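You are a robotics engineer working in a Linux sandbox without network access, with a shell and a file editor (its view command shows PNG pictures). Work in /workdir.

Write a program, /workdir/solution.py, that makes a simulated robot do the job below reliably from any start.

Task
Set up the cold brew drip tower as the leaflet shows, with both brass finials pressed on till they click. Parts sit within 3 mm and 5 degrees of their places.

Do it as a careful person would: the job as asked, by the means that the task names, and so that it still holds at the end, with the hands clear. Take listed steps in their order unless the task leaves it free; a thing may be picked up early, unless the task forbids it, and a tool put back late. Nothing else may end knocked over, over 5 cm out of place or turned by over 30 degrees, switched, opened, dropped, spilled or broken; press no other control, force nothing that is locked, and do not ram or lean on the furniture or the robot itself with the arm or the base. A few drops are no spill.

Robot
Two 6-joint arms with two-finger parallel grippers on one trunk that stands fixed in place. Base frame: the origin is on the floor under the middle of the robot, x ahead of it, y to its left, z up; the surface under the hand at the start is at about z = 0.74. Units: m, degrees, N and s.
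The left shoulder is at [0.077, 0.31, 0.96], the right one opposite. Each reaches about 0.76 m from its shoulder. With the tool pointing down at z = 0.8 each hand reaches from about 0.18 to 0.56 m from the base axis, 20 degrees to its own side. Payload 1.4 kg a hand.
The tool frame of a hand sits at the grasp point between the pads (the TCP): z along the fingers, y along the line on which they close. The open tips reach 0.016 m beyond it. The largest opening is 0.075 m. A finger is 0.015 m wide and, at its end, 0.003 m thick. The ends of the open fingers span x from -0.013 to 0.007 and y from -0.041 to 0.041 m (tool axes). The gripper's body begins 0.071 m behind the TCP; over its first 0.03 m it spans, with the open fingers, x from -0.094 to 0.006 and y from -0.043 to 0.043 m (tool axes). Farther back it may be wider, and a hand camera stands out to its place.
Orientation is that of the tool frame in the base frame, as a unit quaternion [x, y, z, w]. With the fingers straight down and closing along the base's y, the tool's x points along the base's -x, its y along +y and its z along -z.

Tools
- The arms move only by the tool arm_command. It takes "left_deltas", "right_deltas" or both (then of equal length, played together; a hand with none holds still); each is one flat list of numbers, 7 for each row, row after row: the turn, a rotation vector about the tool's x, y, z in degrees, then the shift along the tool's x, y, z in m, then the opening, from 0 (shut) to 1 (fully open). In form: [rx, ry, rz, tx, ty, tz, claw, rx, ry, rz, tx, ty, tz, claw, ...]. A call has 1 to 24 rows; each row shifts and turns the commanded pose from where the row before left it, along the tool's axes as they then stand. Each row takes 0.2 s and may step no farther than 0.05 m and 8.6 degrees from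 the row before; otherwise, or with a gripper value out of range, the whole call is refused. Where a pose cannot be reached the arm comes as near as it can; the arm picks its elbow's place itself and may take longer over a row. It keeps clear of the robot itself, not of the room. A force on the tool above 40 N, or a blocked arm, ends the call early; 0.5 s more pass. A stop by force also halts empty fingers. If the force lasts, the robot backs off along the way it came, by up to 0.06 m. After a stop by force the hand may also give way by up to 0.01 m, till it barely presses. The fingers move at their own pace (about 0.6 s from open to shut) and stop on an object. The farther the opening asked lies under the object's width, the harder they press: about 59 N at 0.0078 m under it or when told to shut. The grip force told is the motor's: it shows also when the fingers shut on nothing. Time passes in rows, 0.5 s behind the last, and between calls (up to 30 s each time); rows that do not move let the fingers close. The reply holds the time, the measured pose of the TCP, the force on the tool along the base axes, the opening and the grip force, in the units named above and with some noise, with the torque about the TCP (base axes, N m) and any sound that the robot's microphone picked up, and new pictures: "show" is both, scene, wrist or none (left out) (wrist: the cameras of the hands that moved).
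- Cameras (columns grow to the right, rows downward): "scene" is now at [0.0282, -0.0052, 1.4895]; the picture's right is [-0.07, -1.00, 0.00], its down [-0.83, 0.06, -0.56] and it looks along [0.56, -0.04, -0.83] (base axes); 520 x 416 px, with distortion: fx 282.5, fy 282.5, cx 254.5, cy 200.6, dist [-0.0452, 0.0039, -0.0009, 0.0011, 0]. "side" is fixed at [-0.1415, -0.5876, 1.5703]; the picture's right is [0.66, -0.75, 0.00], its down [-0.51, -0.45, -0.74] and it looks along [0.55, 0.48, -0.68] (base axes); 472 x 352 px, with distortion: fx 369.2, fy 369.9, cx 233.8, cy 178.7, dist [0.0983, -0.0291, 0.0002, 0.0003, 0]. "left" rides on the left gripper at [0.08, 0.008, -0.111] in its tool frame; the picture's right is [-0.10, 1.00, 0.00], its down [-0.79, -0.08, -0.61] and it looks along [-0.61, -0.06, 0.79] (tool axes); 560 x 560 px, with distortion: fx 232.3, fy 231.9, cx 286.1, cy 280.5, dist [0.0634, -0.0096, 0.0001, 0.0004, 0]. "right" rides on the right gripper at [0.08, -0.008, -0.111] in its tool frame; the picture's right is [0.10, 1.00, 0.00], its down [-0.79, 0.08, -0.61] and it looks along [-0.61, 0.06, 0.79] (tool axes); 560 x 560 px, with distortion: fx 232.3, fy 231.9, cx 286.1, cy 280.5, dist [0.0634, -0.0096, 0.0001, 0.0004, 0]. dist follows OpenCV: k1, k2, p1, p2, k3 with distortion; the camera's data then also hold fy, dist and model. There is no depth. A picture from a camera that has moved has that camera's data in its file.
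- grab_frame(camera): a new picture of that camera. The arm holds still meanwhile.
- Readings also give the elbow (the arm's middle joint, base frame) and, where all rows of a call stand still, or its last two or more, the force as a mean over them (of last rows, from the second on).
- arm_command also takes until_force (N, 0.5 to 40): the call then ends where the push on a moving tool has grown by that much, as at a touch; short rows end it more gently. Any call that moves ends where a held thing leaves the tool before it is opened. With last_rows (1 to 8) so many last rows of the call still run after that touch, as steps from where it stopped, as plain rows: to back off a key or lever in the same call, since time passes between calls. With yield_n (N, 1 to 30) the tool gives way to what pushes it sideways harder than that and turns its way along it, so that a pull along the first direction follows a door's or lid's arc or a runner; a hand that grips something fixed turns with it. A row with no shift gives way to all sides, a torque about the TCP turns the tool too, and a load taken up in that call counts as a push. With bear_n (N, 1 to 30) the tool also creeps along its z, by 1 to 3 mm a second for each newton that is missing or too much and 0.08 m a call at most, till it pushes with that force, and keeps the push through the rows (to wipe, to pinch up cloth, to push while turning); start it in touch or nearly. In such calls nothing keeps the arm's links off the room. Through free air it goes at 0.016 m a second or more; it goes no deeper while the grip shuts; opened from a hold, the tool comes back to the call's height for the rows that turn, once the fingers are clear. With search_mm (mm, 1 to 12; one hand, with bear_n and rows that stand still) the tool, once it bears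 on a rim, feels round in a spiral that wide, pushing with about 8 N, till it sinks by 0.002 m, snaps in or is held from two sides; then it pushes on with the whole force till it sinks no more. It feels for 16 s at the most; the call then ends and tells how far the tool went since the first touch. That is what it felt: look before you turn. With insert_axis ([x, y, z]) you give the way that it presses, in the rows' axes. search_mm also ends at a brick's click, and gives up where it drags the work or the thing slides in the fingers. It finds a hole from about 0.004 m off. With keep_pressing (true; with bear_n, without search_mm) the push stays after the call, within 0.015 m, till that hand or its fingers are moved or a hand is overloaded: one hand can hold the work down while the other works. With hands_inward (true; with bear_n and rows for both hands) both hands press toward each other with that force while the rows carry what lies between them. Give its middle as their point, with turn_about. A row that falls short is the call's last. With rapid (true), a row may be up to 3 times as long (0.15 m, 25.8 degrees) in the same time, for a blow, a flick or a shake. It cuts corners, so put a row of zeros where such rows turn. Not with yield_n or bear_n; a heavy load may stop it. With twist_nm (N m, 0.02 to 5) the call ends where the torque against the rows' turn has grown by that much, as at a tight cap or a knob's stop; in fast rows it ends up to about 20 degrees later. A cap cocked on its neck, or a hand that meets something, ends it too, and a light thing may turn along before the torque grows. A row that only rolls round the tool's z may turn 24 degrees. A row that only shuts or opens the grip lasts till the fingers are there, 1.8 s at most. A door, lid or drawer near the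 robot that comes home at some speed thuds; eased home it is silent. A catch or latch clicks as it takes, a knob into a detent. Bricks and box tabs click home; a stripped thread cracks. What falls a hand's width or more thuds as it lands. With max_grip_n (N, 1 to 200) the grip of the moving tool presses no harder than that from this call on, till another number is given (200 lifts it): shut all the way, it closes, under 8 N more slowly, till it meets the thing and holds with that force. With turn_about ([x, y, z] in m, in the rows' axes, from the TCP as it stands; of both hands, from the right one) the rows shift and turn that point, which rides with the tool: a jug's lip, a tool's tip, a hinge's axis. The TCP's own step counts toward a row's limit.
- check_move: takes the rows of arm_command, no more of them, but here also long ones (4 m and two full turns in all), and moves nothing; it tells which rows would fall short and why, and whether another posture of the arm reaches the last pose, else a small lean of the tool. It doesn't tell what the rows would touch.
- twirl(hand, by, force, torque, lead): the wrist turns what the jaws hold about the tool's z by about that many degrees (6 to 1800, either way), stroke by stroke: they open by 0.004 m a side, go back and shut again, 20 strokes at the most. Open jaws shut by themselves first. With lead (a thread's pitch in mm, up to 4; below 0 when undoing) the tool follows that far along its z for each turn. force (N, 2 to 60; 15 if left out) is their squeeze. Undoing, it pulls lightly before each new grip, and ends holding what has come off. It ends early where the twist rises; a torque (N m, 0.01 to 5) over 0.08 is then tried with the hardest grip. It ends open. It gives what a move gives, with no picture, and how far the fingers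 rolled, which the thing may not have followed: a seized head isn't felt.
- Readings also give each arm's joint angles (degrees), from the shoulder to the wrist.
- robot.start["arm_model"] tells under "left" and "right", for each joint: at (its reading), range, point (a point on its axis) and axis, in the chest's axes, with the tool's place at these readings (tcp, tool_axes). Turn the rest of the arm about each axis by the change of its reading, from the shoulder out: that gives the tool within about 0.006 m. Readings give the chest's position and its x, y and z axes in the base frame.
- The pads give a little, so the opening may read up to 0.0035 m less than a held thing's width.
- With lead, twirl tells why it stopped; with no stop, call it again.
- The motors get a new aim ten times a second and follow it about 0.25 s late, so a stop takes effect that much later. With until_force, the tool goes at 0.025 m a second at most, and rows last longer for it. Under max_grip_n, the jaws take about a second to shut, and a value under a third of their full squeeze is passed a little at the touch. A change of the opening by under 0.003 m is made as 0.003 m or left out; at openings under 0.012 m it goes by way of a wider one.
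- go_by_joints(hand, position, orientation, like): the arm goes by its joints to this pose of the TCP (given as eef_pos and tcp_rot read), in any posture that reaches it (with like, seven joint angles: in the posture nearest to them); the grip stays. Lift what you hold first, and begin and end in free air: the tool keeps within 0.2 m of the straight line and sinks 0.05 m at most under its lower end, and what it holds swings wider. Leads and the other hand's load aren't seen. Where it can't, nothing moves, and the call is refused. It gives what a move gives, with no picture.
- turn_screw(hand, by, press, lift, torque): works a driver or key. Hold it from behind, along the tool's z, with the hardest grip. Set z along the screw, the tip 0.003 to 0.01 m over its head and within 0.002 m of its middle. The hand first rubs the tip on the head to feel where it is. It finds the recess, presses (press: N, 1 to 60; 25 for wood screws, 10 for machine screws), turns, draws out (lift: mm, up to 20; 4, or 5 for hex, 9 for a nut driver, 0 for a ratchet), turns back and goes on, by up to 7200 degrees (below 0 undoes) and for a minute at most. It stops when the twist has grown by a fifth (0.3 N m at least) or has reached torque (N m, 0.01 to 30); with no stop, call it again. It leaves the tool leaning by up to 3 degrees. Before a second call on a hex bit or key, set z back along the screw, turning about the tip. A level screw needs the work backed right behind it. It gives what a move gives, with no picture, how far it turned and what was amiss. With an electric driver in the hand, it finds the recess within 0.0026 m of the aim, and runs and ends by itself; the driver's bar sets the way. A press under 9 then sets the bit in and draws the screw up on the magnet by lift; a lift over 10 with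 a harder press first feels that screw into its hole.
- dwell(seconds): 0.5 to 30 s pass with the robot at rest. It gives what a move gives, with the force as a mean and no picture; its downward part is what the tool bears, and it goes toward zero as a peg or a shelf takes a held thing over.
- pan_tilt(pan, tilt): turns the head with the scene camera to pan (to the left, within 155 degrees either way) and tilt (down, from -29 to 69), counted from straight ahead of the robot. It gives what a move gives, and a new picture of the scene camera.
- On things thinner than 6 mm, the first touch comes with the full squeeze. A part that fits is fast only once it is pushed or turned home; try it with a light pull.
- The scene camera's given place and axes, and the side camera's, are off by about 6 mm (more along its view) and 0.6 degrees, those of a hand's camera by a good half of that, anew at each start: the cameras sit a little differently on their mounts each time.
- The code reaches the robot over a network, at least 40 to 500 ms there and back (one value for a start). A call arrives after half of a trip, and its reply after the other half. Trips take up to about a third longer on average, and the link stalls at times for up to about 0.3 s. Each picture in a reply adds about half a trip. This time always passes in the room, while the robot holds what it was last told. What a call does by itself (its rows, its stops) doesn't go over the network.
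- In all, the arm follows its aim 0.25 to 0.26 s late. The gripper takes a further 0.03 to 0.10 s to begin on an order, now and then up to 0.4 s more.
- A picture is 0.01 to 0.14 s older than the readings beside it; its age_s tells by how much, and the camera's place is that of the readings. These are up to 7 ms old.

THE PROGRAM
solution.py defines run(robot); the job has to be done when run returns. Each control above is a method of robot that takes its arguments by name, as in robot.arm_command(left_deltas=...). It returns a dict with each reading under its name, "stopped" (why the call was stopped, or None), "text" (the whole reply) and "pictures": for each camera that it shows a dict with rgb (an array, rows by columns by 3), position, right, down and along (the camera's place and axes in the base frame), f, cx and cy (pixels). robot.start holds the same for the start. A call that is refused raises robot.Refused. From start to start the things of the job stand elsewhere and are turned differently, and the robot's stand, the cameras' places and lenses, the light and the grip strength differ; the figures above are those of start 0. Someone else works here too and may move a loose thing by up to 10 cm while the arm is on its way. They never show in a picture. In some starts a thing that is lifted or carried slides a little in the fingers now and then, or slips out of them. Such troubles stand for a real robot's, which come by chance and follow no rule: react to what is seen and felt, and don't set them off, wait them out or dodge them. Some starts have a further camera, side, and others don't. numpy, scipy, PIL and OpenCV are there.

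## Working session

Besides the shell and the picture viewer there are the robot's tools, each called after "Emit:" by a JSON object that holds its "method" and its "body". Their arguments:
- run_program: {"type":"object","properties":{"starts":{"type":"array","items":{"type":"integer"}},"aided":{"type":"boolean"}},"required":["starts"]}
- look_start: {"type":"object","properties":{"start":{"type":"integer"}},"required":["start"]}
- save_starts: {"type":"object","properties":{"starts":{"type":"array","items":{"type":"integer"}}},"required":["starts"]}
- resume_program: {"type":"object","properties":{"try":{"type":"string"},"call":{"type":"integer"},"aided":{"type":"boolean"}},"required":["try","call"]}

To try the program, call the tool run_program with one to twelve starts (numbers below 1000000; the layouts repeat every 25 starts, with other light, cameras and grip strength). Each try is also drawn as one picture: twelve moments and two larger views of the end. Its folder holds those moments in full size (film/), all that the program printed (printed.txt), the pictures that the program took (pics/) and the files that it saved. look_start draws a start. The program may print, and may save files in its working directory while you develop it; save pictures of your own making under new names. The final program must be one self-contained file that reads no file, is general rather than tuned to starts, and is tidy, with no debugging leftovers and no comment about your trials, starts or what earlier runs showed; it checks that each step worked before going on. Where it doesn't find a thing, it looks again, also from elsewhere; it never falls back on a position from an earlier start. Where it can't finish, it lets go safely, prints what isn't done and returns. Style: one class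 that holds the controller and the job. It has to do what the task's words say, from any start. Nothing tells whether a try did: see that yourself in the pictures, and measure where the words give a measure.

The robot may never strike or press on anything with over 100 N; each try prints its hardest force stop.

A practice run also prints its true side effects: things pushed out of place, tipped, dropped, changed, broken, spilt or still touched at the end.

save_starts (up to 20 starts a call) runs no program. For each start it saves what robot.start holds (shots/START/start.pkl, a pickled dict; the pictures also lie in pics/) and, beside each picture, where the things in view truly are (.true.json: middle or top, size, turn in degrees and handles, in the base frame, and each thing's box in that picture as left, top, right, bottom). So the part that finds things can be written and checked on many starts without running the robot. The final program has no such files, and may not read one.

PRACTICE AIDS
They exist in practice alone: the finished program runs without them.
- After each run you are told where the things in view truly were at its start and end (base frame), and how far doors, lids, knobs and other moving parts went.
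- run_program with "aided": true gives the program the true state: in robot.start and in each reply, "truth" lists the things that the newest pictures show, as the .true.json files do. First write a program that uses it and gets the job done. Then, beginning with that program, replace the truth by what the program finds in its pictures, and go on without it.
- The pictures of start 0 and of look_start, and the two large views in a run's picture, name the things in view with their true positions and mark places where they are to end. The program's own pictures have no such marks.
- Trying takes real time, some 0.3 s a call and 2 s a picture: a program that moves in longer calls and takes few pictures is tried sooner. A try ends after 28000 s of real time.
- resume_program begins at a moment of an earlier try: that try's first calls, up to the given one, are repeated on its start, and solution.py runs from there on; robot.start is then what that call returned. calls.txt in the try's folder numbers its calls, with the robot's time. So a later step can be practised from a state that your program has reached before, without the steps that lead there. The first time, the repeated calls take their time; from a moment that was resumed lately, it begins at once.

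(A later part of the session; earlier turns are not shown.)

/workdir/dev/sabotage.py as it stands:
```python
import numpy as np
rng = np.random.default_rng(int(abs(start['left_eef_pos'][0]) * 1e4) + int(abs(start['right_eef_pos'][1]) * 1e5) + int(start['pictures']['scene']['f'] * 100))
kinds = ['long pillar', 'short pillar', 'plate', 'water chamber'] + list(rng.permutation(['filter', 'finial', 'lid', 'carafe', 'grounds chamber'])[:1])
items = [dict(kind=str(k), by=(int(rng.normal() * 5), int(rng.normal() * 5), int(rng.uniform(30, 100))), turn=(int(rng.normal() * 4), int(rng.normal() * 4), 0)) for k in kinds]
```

Emit:
{"method": "run_program", "body": {"starts": [50,51,52,53,54], "aided": true}}

```text
start 50: the program ran to its end; ended at 797 s after 444 calls; force stops 0; side effects: none; picture: runs/022_start50/film.png
truly, at the start (base frame, m): drip tower base middle [0.432, -0.017, 0.758], turned -90.0 degrees; long pillar middle [0.562, 0.321, 0.812], turned -92.0 degrees; long pillar middle [0.56, 0.261, 0.812], turned -92.0 degrees; holder plate middle [0.349, 0.24, 0.761], turned -92.0 degrees; short pillar middle [0.557, 0.201, 0.8], turned -92.0 degrees; short pillar middle [0.555, 0.141, 0.8], turned -92.0 degrees; holder plate middle [0.464, 0.235, 0.761], turned -92.0 degrees; small carafe middle [0.513, -0.346, 0.786], turned -94.0 degrees; grounds chamber middle [0.427, -0.215, 0.774], turned -94.0 degrees; stem filter middle [0.421, -0.3, 0.783], turned -94.0 degrees; water chamber middle [0.522, -0.227, 0.803], turned -94.0 degrees; chamber lid middle [0.416, -0.383, 0.76], turned -94.0 degrees; brass finial middle [0.35, -0.25, 0.758], turned -94.0 degrees; brass finial middle [0.344, -0.33, 0.758], turned -94.0 degrees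; tower frame tray middle [0.444, 0.236, 0.748], turned -92.0 degrees; tower glass tray middle [0.442, -0.296, 0.762], turned -94.0 degrees
truly, at the end (base frame, m): drip tower base middle [0.432, -0.017, 0.758], turned -90.0 degrees; long pillar middle [0.433, -0.093, 0.831], turned -147.0 degrees; long pillar middle [0.432, 0.057, 0.831], turned -126.0 degrees; holder plate middle [0.358, 0.238, 0.761], turned -93.0 degrees; short pillar middle [0.432, 0.056, 0.943], turned 10.0 degrees; short pillar middle [0.433, -0.093, 0.943], turned -129.0 degrees; holder plate middle [0.432, -0.018, 0.882], turned -90.0 degrees; small carafe middle [0.432, -0.017, 0.804], turned -43.0 degrees; grounds chamber middle [0.433, -0.017, 0.891], turned -72.0 degrees; stem filter middle [0.432, -0.017, 0.905], turned -58.0 degrees; water chamber middle [0.522, -0.227, 0.803], turned -94.0 degrees; chamber lid middle [0.416, -0.383, 0.76], turned -94.0 degrees; brass finial middle [0.35, -0.25, 0.758], turned -94.0 degrees; brass finial middle [0.344, -0.33, 0.758], turned -94.0 degrees; tower glass tray middle [0.442, -0.296, 0.762], turned -94.0 degrees; tower frame tray middle [0.453, 0.233, 0.748], turned -93.0 degrees

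start 51: the program ran to its end; ended at 1668 s after 813 calls; force stops 0; side effects: none; picture: runs/022_start51/film.png
truly, at the start (base frame, m): drip tower base middle [0.477, -0.085, 0.758], turned -81.0 degrees; long pillar middle [0.559, 0.266, 0.812], turned -95.0 degrees; long pillar middle [0.554, 0.206, 0.812], turned -95.0 degrees; holder plate middle [0.342, 0.196, 0.761], turned -95.0 degrees; short pillar middle [0.548, 0.146, 0.8], turned -95.0 degrees; short pillar middle [0.543, 0.087, 0.8], turned -95.0 degrees; holder plate middle [0.456, 0.185, 0.761], turned -95.0 degrees; small carafe middle [0.545, -0.388, 0.786], turned -90.0 degrees; grounds chamber middle [0.451, -0.262, 0.774], turned -90.0 degrees; stem filter middle [0.45, -0.347, 0.783], turned -90.0 degrees; water chamber middle [0.546, -0.268, 0.803], turned -90.0 degrees; chamber lid middle [0.45, -0.43, 0.76], turned -90.0 degrees; brass finial middle [0.376, -0.301, 0.758], turned -90.0 degrees; brass finial middle [0.375, -0.381, 0.758], turned -90.0 degrees; tower frame tray middle [0.437, 0.187, 0.748], turned -95.0 degrees; tower glass tray middle [0.47, -0.342, 0.762], turned -90.0 degrees
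truly, at the end (base frame, m): drip tower base middle [0.477, -0.085, 0.758], turned -81.0 degrees; long pillar middle [0.465, -0.011, 0.83], turned -95.0 degrees; long pillar middle [0.489, -0.158, 0.83], turned -132.0 degrees; holder plate middle [0.477, -0.084, 0.982], turned -81.0 degrees; short pillar middle [0.466, -0.01, 0.943], turned -60.0 degrees; short pillar middle [0.489, -0.158, 0.943], turned -126.0 degrees; holder plate middle [0.477, -0.084, 0.882], turned -81.0 degrees; small carafe middle [0.477, -0.084, 0.804], turned -53.0 degrees; grounds chamber middle [0.477, -0.083, 0.891], turned -64.0 degrees; stem filter middle [0.478, -0.083, 0.904], turned -50.0 degrees; water chamber middle [0.478, -0.084, 1.006], turned -25.0 degrees; chamber lid middle [0.477, -0.083, 1.072], turned -48.0 degrees; brass finial middle [0.489, -0.158, 1.002], turned -67.0 degrees; brass finial middle [0.466, -0.01, 1.002], turned -35.0 degrees; tower glass tray middle [0.47, -0.342, 0.762], turned -90.0 degrees; tower frame tray middle [0.436, 0.187, 0.748], turned -95.0 degrees

start 52: the program ran to its end; ended at 3000 s after 1142 calls; force stops 0; side effects: none; picture: runs/022_start52/film.png
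truly, at the start (base frame, m): drip tower base middle [0.523, 0.03, 0.758], turned -88.0 degrees; long pillar middle [0.622, 0.367, 0.812], turned -90.0 degrees; long pillar middle [0.622, 0.307, 0.812], turned -90.0 degrees; holder plate middle [0.412, 0.278, 0.761], turned -90.0 degrees; short pillar middle [0.622, 0.247, 0.8], turned -90.0 degrees; short pillar middle [0.621, 0.187, 0.8], turned -90.0 degrees; holder plate middle [0.527, 0.278, 0.761], turned -90.0 degrees; small carafe middle [0.575, -0.285, 0.786], turned -90.0 degrees; grounds chamber middle [0.48, -0.16, 0.774], turned -90.0 degrees; stem filter middle [0.48, -0.245, 0.783], turned -90.0 degrees; water chamber middle [0.575, -0.165, 0.803], turned -90.0 degrees; chamber lid middle [0.48, -0.328, 0.76], turned -90.0 degrees; brass finial middle [0.405, -0.2, 0.758], turned -90.0 degrees; brass finial middle [0.405, -0.28, 0.758], turned -90.0 degrees; tower glass tray middle [0.5, -0.24, 0.762], turned -90.0 degrees; tower frame tray middle [0.507, 0.278, 0.748], turned -90.0 degrees
truly, at the end (base frame, m): drip tower base middle [0.523, 0.03, 0.758], turned -88.0 degrees; long pillar middle [0.525, -0.045, 0.83], turned -133.0 degrees; long pillar middle [0.521, 0.104, 0.83], turned 116.0 degrees; holder plate middle [0.412, 0.278, 0.761], turned -90.0 degrees; short pillar middle [0.947, 0.433, 0.752], turned -138.0 degrees; short pillar middle [0.622, 0.246, 0.8], turned -92.0 degrees; holder plate middle [0.523, 0.03, 0.882], turned -88.0 degrees; small carafe middle [0.524, 0.03, 0.804], turned -58.0 degrees; grounds chamber middle [0.524, 0.03, 0.891], turned -75.0 degrees; stem filter middle [0.523, 0.03, 0.904], turned -71.0 degrees; water chamber middle [0.575, -0.165, 0.803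], turned -90.0 degrees; chamber lid middle [0.48, -0.328, 0.76], turned -90.0 degrees; brass finial middle [0.405, -0.2, 0.758], turned -90.0 degrees; brass finial middle [0.405, -0.28, 0.758], turned -90.0 degrees; tower frame tray middle [0.507, 0.278, 0.748], turned -90.0 degrees; tower glass tray middle [0.5, -0.24, 0.762], turned -90.0 degrees

start 53: the program ran to its end; ended at 806 s after 424 calls; force stops 0; side effects: none; picture: runs/022_start53/film.png
truly, at the start (base frame, m): drip tower base middle [0.468, -0.078, 0.758], turned -89.0 degrees; long pillar middle [0.548, 0.275, 0.812], turned -89.0 degrees; long pillar middle [0.549, 0.215, 0.812], turned -89.0 degrees; holder plate middle [0.34, 0.181, 0.761], turned -89.0 degrees; short pillar middle [0.55, 0.155, 0.8], turned -89.0 degrees; short pillar middle [0.552, 0.095, 0.8], turned -89.0 degrees; holder plate middle [0.455, 0.183, 0.761], turned -89.0 degrees; small carafe middle [0.546, -0.377, 0.786], turned -83.0 degrees; grounds chamber middle [0.438, -0.264, 0.774], turned -83.0 degrees; stem filter middle [0.447, -0.348, 0.783], turned -83.0 degrees; water chamber middle [0.533, -0.258, 0.803], turned -83.0 degrees; chamber lid middle [0.457, -0.431, 0.76], turned -83.0 degrees; brass finial middle [0.368, -0.312, 0.758], turned -83.0 degrees; brass finial middle [0.377, -0.392, 0.758], turned -83.0 degrees; tower glass tray middle [0.467, -0.341, 0.762], turned -83.0 degrees; tower frame tray middle [0.435, 0.183, 0.748], turned -89.0 degrees
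truly, at the end (base frame, m): drip tower base middle [0.468, -0.078, 0.758], turned -89.0 degrees; long pillar middle [0.466, -0.003, 0.831], turned -141.0 degrees; long pillar middle [0.469, -0.153, 0.831], turned -128.0 degrees; holder plate middle [0.34, 0.181, 0.761], turned -89.0 degrees; short pillar middle [0.771, 0.111, 0.752], turned -169.0 degrees; short pillar middle [0.469, -0.154, 0.943], turned -107.0 degrees; holder plate middle [0.467, -0.078, 0.882], turned -89.0 degrees; small carafe middle [0.467, -0.077, 0.804], turned -44.0 degrees; grounds chamber middle [0.468, -0.078, 0.891], turned -60.0 degrees; stem filter middle [0.468, -0.077, 0.905], turned -49.0 degrees; water chamber middle [0.533, -0.258, 0.803], turned -83.0 degrees; chamber lid middle [0.457, -0.431, 0.76], turned -83.0 degrees; brass finial middle [0.368, -0.312, 0.758], turned -83.0 degrees; brass finial middle [0.377, -0.392, 0.758], turned -83.0 degrees; tower glass tray middle [0.467, -0.341, 0.762], turned -83.0 degrees; tower frame tray middle [0.435, 0.183, 0.748], turned -89.0 degrees

start 54: the program ran to its end; ended at 1079 s after 659 calls; force stops 0; side effects: none; picture: runs/022_start54/film.png
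truly, at the start (base frame, m): drip tower base middle [0.505, 0.074, 0.758], turned -90.0 degrees; long pillar middle [0.599, 0.429, 0.812], turned -89.0 degrees; long pillar middle [0.601, 0.369, 0.812], turned -89.0 degrees; holder plate middle [0.392, 0.334, 0.761], turned -89.0 degrees; short pillar middle [0.602, 0.309, 0.8], turned -89.0 degrees; short pillar middle [0.604, 0.249, 0.8], turned -89.0 degrees; holder plate middle [0.507, 0.337, 0.761], turned -89.0 degrees; small carafe middle [0.592, -0.227, 0.786], turned -89.0 degrees; grounds chamber middle [0.495, -0.104, 0.774], turned -89.0 degrees; stem filter middle [0.497, -0.189, 0.783], turned -89.0 degrees; water chamber middle [0.59, -0.107, 0.803], turned -89.0 degrees; chamber lid middle [0.498, -0.272, 0.76], turned -89.0 degrees; brass finial middle [0.421, -0.145, 0.758], turned -89.0 degrees; brass finial middle [0.422, -0.225, 0.758], turned -89.0 degrees; tower frame tray middle [0.487, 0.336, 0.748], turned -89.0 degrees; tower glass tray middle [0.517, -0.183, 0.762], turned -89.0 degrees
truly, at the end (base frame, m): drip tower base middle [0.505, 0.074, 0.758], turned -90.0 degrees; long pillar middle [0.504, -0.001, 0.83], turned -134.0 degrees; long pillar middle [0.505, 0.149, 0.83], turned 75.0 degrees; holder plate middle [0.505, 0.074, 0.882], turned -91.0 degrees; short pillar middle [0.506, 0.149, 0.943], turned 11.0 degrees; short pillar middle [0.505, -0.001, 0.943], turned -112.0 degrees; holder plate middle [0.505, 0.074, 0.982], turned -90.0 degrees; small carafe middle [0.505, 0.075, 0.804], turned -62.0 degrees; grounds chamber middle [0.505, 0.074, 0.891], turned -74.0 degrees; stem filter middle [0.505, 0.075, 0.904], turned -67.0 degrees; water chamber middle [0.505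, 0.074, 1.006], turned -15.0 degrees; chamber lid middle [0.506, 0.074, 1.072], turned -53.0 degrees; brass finial middle [0.506, 0.149, 1.002], turned -62.0 degrees; brass finial middle [0.505, -0.001, 1.002], turned -72.0 degrees; tower frame tray middle [0.487, 0.336, 0.748], turned -89.0 degrees; tower glass tray middle [0.516, -0.184, 0.762], turned -89.0 degrees
```

```bash
cd /workdir; python3 dev/sumry.py 022 | grep -v "test drop\|^        search\| slid " | sed -E "s/\{'kind': //; s/'by': //; s/'turn': //; s/; the commanded.*//; s/seated False //" | cut -c1-170
```

```text
022_start50  caR40:6 caR25:9 loL45:6 loL60:11 loL75:24 plL28:6 plL15:12 grR40:13 fiR40:18 shL45:6 shL35:12 shL-60:3 shL-50:8 shL-70:11 snaps 0
      DROPPED #27 'carafe', (-5, 4, 87), (5, 3, 0)}
      FOUND #37 carafe 6 at 491 -351 786 tilt 0 top toward -170 worth 0.67 | true ([0.492, -0.355, 0.786], 0, -93.0) rel -1 2 0
      DROPPED #78 'long pillar', (-4, -9, 53), (-1, -1, 0)}
      FOUND #89 long pillar 1 at 522 177 756 tilt 90 top toward -107 worth 0.63 | true ([0.521, 0.175, 0.756], 90, 163.0) rel 0 -0 -0
      DROPPED #191 'plate', (-9, 5, 61), (-4, 0, 0)}
      FOUND #203 plate 5 at 456 241 761 tilt 0 top toward 126 worth 0.76 | true ([0.455, 0.237, 0.761], 0, -96.0) rel 0 1 -0
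      DROPPED #329 'short pillar', (-3, 6, 93), (2, 2, 0)}
      FOUND #339 short pillar 2 at 496 232 756 tilt 90 top toward 155 worth 0.77 | true ([0.494, 0.23, 0.756], 90, -115.0) rel 0 0 -0
     #377 Trouble: the hand does not get to the short pillar
     #387 Trouble: the plate is not where it should be
      FOUND #409 plate 4 at 358 241 760 tilt 0 top toward -147 worth 0.47 | true ([0.358, 0.238, 0.761], 0, -93.0) rel -0 1 -1
     #438 Trouble: no clear way for the left hand
     #438 Trouble: no clear way for the left hand
     #438 Trouble: no clear way for the left hand
     #438 Trouble: no clear way for the left hand
     #442 Trouble: no clear way for the left hand
     #443 Trouble: no clear way for the left hand
      Not done: plate, finial, finial, water chamber, lid
     #444 Trouble: no clear way for the left hand
022_start51  caR40:10 loL45:12 loL60:30 loL130:8 loR65:11 plL30:6 plL35:13 grR40:13 fiR40:19 shL50:8 shL60:10 shL130:12 shL85:12 plR22:13 fiR45:14 fiR45:13 waR50:28 waR65
      DROPPED #55 'long pillar', (8, -1, 41), (0, -4, 0)}
      FOUND #79 long pillar 0 at 642 268 759 tilt 96 top toward -3 worth 0.48 | true ([0.637, 0.271, 0.758], 97, -88.0) rel 2 -3 1
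      REST #158 298 -50 752 tilt 90 cost 24.91228795883903
      DROPPED #217 'plate', (0, -4, 39), (2, -4, 0)}
      FOUND #228 plate 5 at 460 180 761 tilt 0 top toward 149 worth 0.71 | true ([0.454, 0.18, 0.761], 0, -96.0) rel 2 1 -0
      DROPPED #358 'short pillar', (8, -6, 83), (-3, 1, 0)}
      FOUND #377 short pillar 2 at 716 301 749 tilt 91 top toward -31 worth 0.60 | true ([0.708, 0.303, 0.752], 90, -121.0) rel 4 -3 -3
      REST #416 406 360 752 tilt 90 cost 18.279110887326556
     #431 Trouble: the short pillar is not where it should be
      FOUND #440 short pillar 2 at 476 343 751 tilt 90 top toward 1 worth 0.64 | true ([0.469, 0.346, 0.752], 90, -89.0) rel 3 -5 -1
      DROPPED #597 'water chamber', (-3, 3, 58), (-3, 1, 0)}
      FOUND #662 water chamber 9 at 555 -270 812 tilt 5 top toward -8 worth 0.39 | true ([0.555, -0.273, 0.811], 41, -83.0) rel -5 2 1
     #665 Trouble: the water chamber is not where it should be
      FOUND #726 water chamber 9 at 557 -273 813 tilt 38 top toward -32 worth 0.43 | true ([0.555, -0.273, 0.811], 41, -83.0) rel -2 1 2
      DROPPED #775 'lid', (1, -2, 55), (1, -6, 0)}
      FOUND #785 lid 10 at 463 -436 760 tilt 0 top toward -14 worth 0.59 | true ([0.459, -0.435, 0.761], 0, -91.0) rel -0 -1 -1
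022_start52  caR40:4 caR55:6 caR30:9 loL45:8 loL60:11 loL-50:19 plL28:6 plL35:11 grR40:13 fiR45:18 shL45:10 shL50:37 shR50:19 shL70:93 shR40:63 shL45:91 snaps 0
     #16 Trouble: the carafe is not where it should be
      FOUND #23 carafe 6 at 561 -256 786 tilt 0 top toward 172 worth 0.71 | true ([0.561, -0.258, 0.786], 0, -90.0) rel 2 1 0
      DROPPED #38 'carafe', (-5, 1, 86), (3, 0, 0)}
      FOUND #48 carafe 6 at 542 -270 786 tilt 0 top toward 158 worth 0.68 | true ([0.541, -0.272, 0.786], 0, -82.0) rel 2 1 0
      DROPPED #90 'long pillar', (-3, 7, 38), (4, 2, 0)}
      FOUND #104 long pillar 1 at 560 369 755 tilt 90 top toward 153 worth 0.58 | true ([0.563, 0.366, 0.756], 90, 62.0) rel -1 2 -1
      DROPPED #195 'plate', (-6, -1, 61), (2, 3, 0)}
      FOUND #206 plate 5 at 519 278 761 tilt 0 top toward 90 worth 0.75 | true ([0.52, 0.275, 0.761], 0, -89.0) rel -0 1 -0
      DROPPED #330 'short pillar', (4, -4, 82), (4, -5, 0)}
      FOUND #348 short pillar 2 at 620 190 791 tilt 3 top toward -33 worth 0.52 | true ([0.621, 0.187, 0.8], 0, -90.0) rel -0 1 -9
      GONE #378 ['short pillar 2']
      GONE #378 ['short pillar 2']
      FOUND #442 short pillar 2 at 525 -42 935 tilt 2 top toward -142 worth 0.43 | true ([0.525, -0.046, 0.943], 0, -141.0) rel 1 3 -8
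     #450 Trouble: the short pillar is not where it should be
      FOUND #495 short pillar 2 at 524 -44 941 tilt 1 top toward 54 worth 0.55 | true ([0.525, -0.046, 0.943], 0, -141.0) rel 0 0 -2
     #509 Trouble: the short pillar is not where it should be
     #579 Trouble: the short pillar is not to be found
     #659 Trouble: the short pillar is not to be found
      FOUND #694 short pillar 3 at 533 -42 943 tilt 11 top toward 109 worth 0.52 | true ([0.275, 0.407, 1.012], 54, -69.0) rel 259 -451 -69
      REST #695 618 250 744 tilt 0 cost 0
     #715 Trouble: the short pillar is not where it should be
     #799 Trouble: the short pillar is not to be found
      FOUND #888 short pillar 3 at 530 -38 940 tilt 13 top toward 116 worth 0.40 | true ([0.622, 0.246, 0.8], 0, -92.0) rel -92 -287 140
     #891 Trouble: the short pillar is not where it should be
     #974 Trouble: the short pillar is not to be found
     #1057 Trouble: the short pillar is not to be found
     #1140 Trouble: the short pillar is not to be found
      Not done: short pillar, short pillar, plate, finial, finial, water chamber, lid
022_start53  caR40:12 loL45:6 loL60:12 loL130:8 loL60:26 plL28:6 plL35:11 grR40:12 fiR40:4 fiR25:6 fiR55:19 shL50:8 shL60:11 snaps 0
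      DROPPED #59 'long pillar', (8, 3, 59), (-1, 0, 0)}
      FOUND #69 long pillar 0 at 615 298 758 tilt 98 top toward 20 worth 0.62 | true ([0.617, 0.302, 0.758], 98, -68.0) rel 1 1 -0
      REST #111 252 321 752 tilt 90 cost 13.244719652234878
      DROPPED #200 'plate', (-1, -1, 98), (5, -2, 0)}
      FOUND #211 plate 5 at 459 168 760 tilt 1 top toward -157 worth 0.79 | true ([0.459, 0.173, 0.761], 0, -97.0) rel 2 0 -1
     #277 Trouble: the filter is not where it should be
      FOUND #284 filter 8 at 526 -339 783 tilt 0 top toward -180 worth 0.81 | true ([0.528, -0.334, 0.783], 0, -82.0) rel -0 -0 0
      DROPPED #299 'filter', (0, -1, 48), (-2, 5, 0)}
      FOUND #309 filter 8 at 516 -333 783 tilt 0 top toward -171 worth 0.81 | true ([0.519, -0.328, 0.783], 0, -81.0) rel -1 -1 0
      DROPPED #370 'short pillar', (3, -6, 78), (-1, -4, 0)}
      FOUND #388 short pillar 2 at 770 105 752 tilt 90 top toward -79 worth 0.73 | true ([0.771, 0.111, 0.752], 90, -169.0) rel 0 -3 -0
     #417 Trouble: no hand can bring the short pillar to its place
     #417 Trouble: no hand can bring the short pillar to its place
     #417 Trouble: no hand can bring the short pillar to its place
     #417 Trouble: no hand can bring the short pillar to its place
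     #417 Trouble: no hand can bring the short pillar to its place
     #417 Trouble: no hand can bring the short pillar to its place
      Not done: short pillar, plate, finial, finial, water chamber, lid
022_start54  caR40:9 loL45:6 loL30:11 shL45:6 plL25:6 plL12:8 loL-70:8 loR70:11 plL28:13 grR40:13 fiR45:33 shL45:10 shL85:10 plL25:14 fiL45:14 fiR45:15 waR55:6 waR70:12 l
      DROPPED #53 'long pillar', (1, -10, 69), (0, 0, 0)}
      FOUND #63 long pillar 1 at 568 285 756 tilt 90 top toward -111 worth 0.59 | true ([0.563, 0.283, 0.756], 90, -21.0) rel 3 -2 -0
      REST #103 637 117 740 tilt 0 cost 1.031468303859558
      DROPPED #108 'short pillar', (-2, -6, 94), (-4, -4, 0)}
      FOUND #118 short pillar 2 at 583 251 756 tilt 90 top toward -113 worth 0.72 | true ([0.578, 0.249, 0.756], 90, -23.0) rel 2 -1 -0
      REST #128 358 83 740 tilt 0 cost 13.107739677149057
      DROPPED #133 'plate', (0, -7, 70), (-7, -4, 0)}
      FOUND #143 plate 5 at 512 336 761 tilt 0 top toward 148 worth 0.72 | true ([0.507, 0.332, 0.761], 0, -86.0) rel 3 -0 -0
      REST #153 358 82 740 tilt 0 cost 13.139724271700748
      REST #177 354 -188 752 tilt 90 cost 17.89936458869101
      DROPPED #553 'water chamber', (3, 9, 40), (0, 8, 0)}
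      FOUND #563 water chamber 9 at 614 -179 784 tilt 99 top toward -83 worth 0.65 | true ([0.614, -0.178, 0.781], 99, 174.0) rel -5 -1 3
      DROPPED #612 'lid', (3, 0, 38), (-1, -1, 0)}
      FOUND #624 lid 10 at 503 -268 760 tilt 0 top toward -46 worth 0.58 | true ([0.502, -0.268, 0.761], 0, -87.0) rel -3 -1 -1
```

```bash
cd /workdir; ls; ls dev; wc -l dev/main.py dev/job.py dev/hook.py solution.py; cat dev/mk.sh
```

```text
__pycache__
dev
pics
runs
shots
solution.py
start0
v
base.py
bias.py
bundle.py
cal0.py
cal1.pkl
cal1.py
cal2.pkl
cal3.py
cal4.py
cal5.py
cal6.py
e1.py
e2.py
e3.py
e4.py
e5.py
errfit.py
grasps.py
hook.py
job.py
job_015.py
job_019.py
kin.py
lg.py
main.py
main_015.py
main_019.py
mk.sh
pl.sh
resume.txt
sabotage.py
sabotage_019.txt
shapes.py
sol.py
solution_012.py
st.py
sumry.py
t_case.py
t_plan.py
t_rand.py
t_watch.py
util.py
vis.py
   843 dev/main.py
   913 dev/job.py
   112 dev/hook.py
  1868 solution.py
  3736 total
#!/bin/bash
cd /workdir; cat dev/main.py dev/job.py > dev/sol.py
if [ "$1" = final ]; then cp dev/sol.py solution.py; else cat dev/sol.py dev/hook.py > solution.py; fi
python3 -m py_compile solution.py
```

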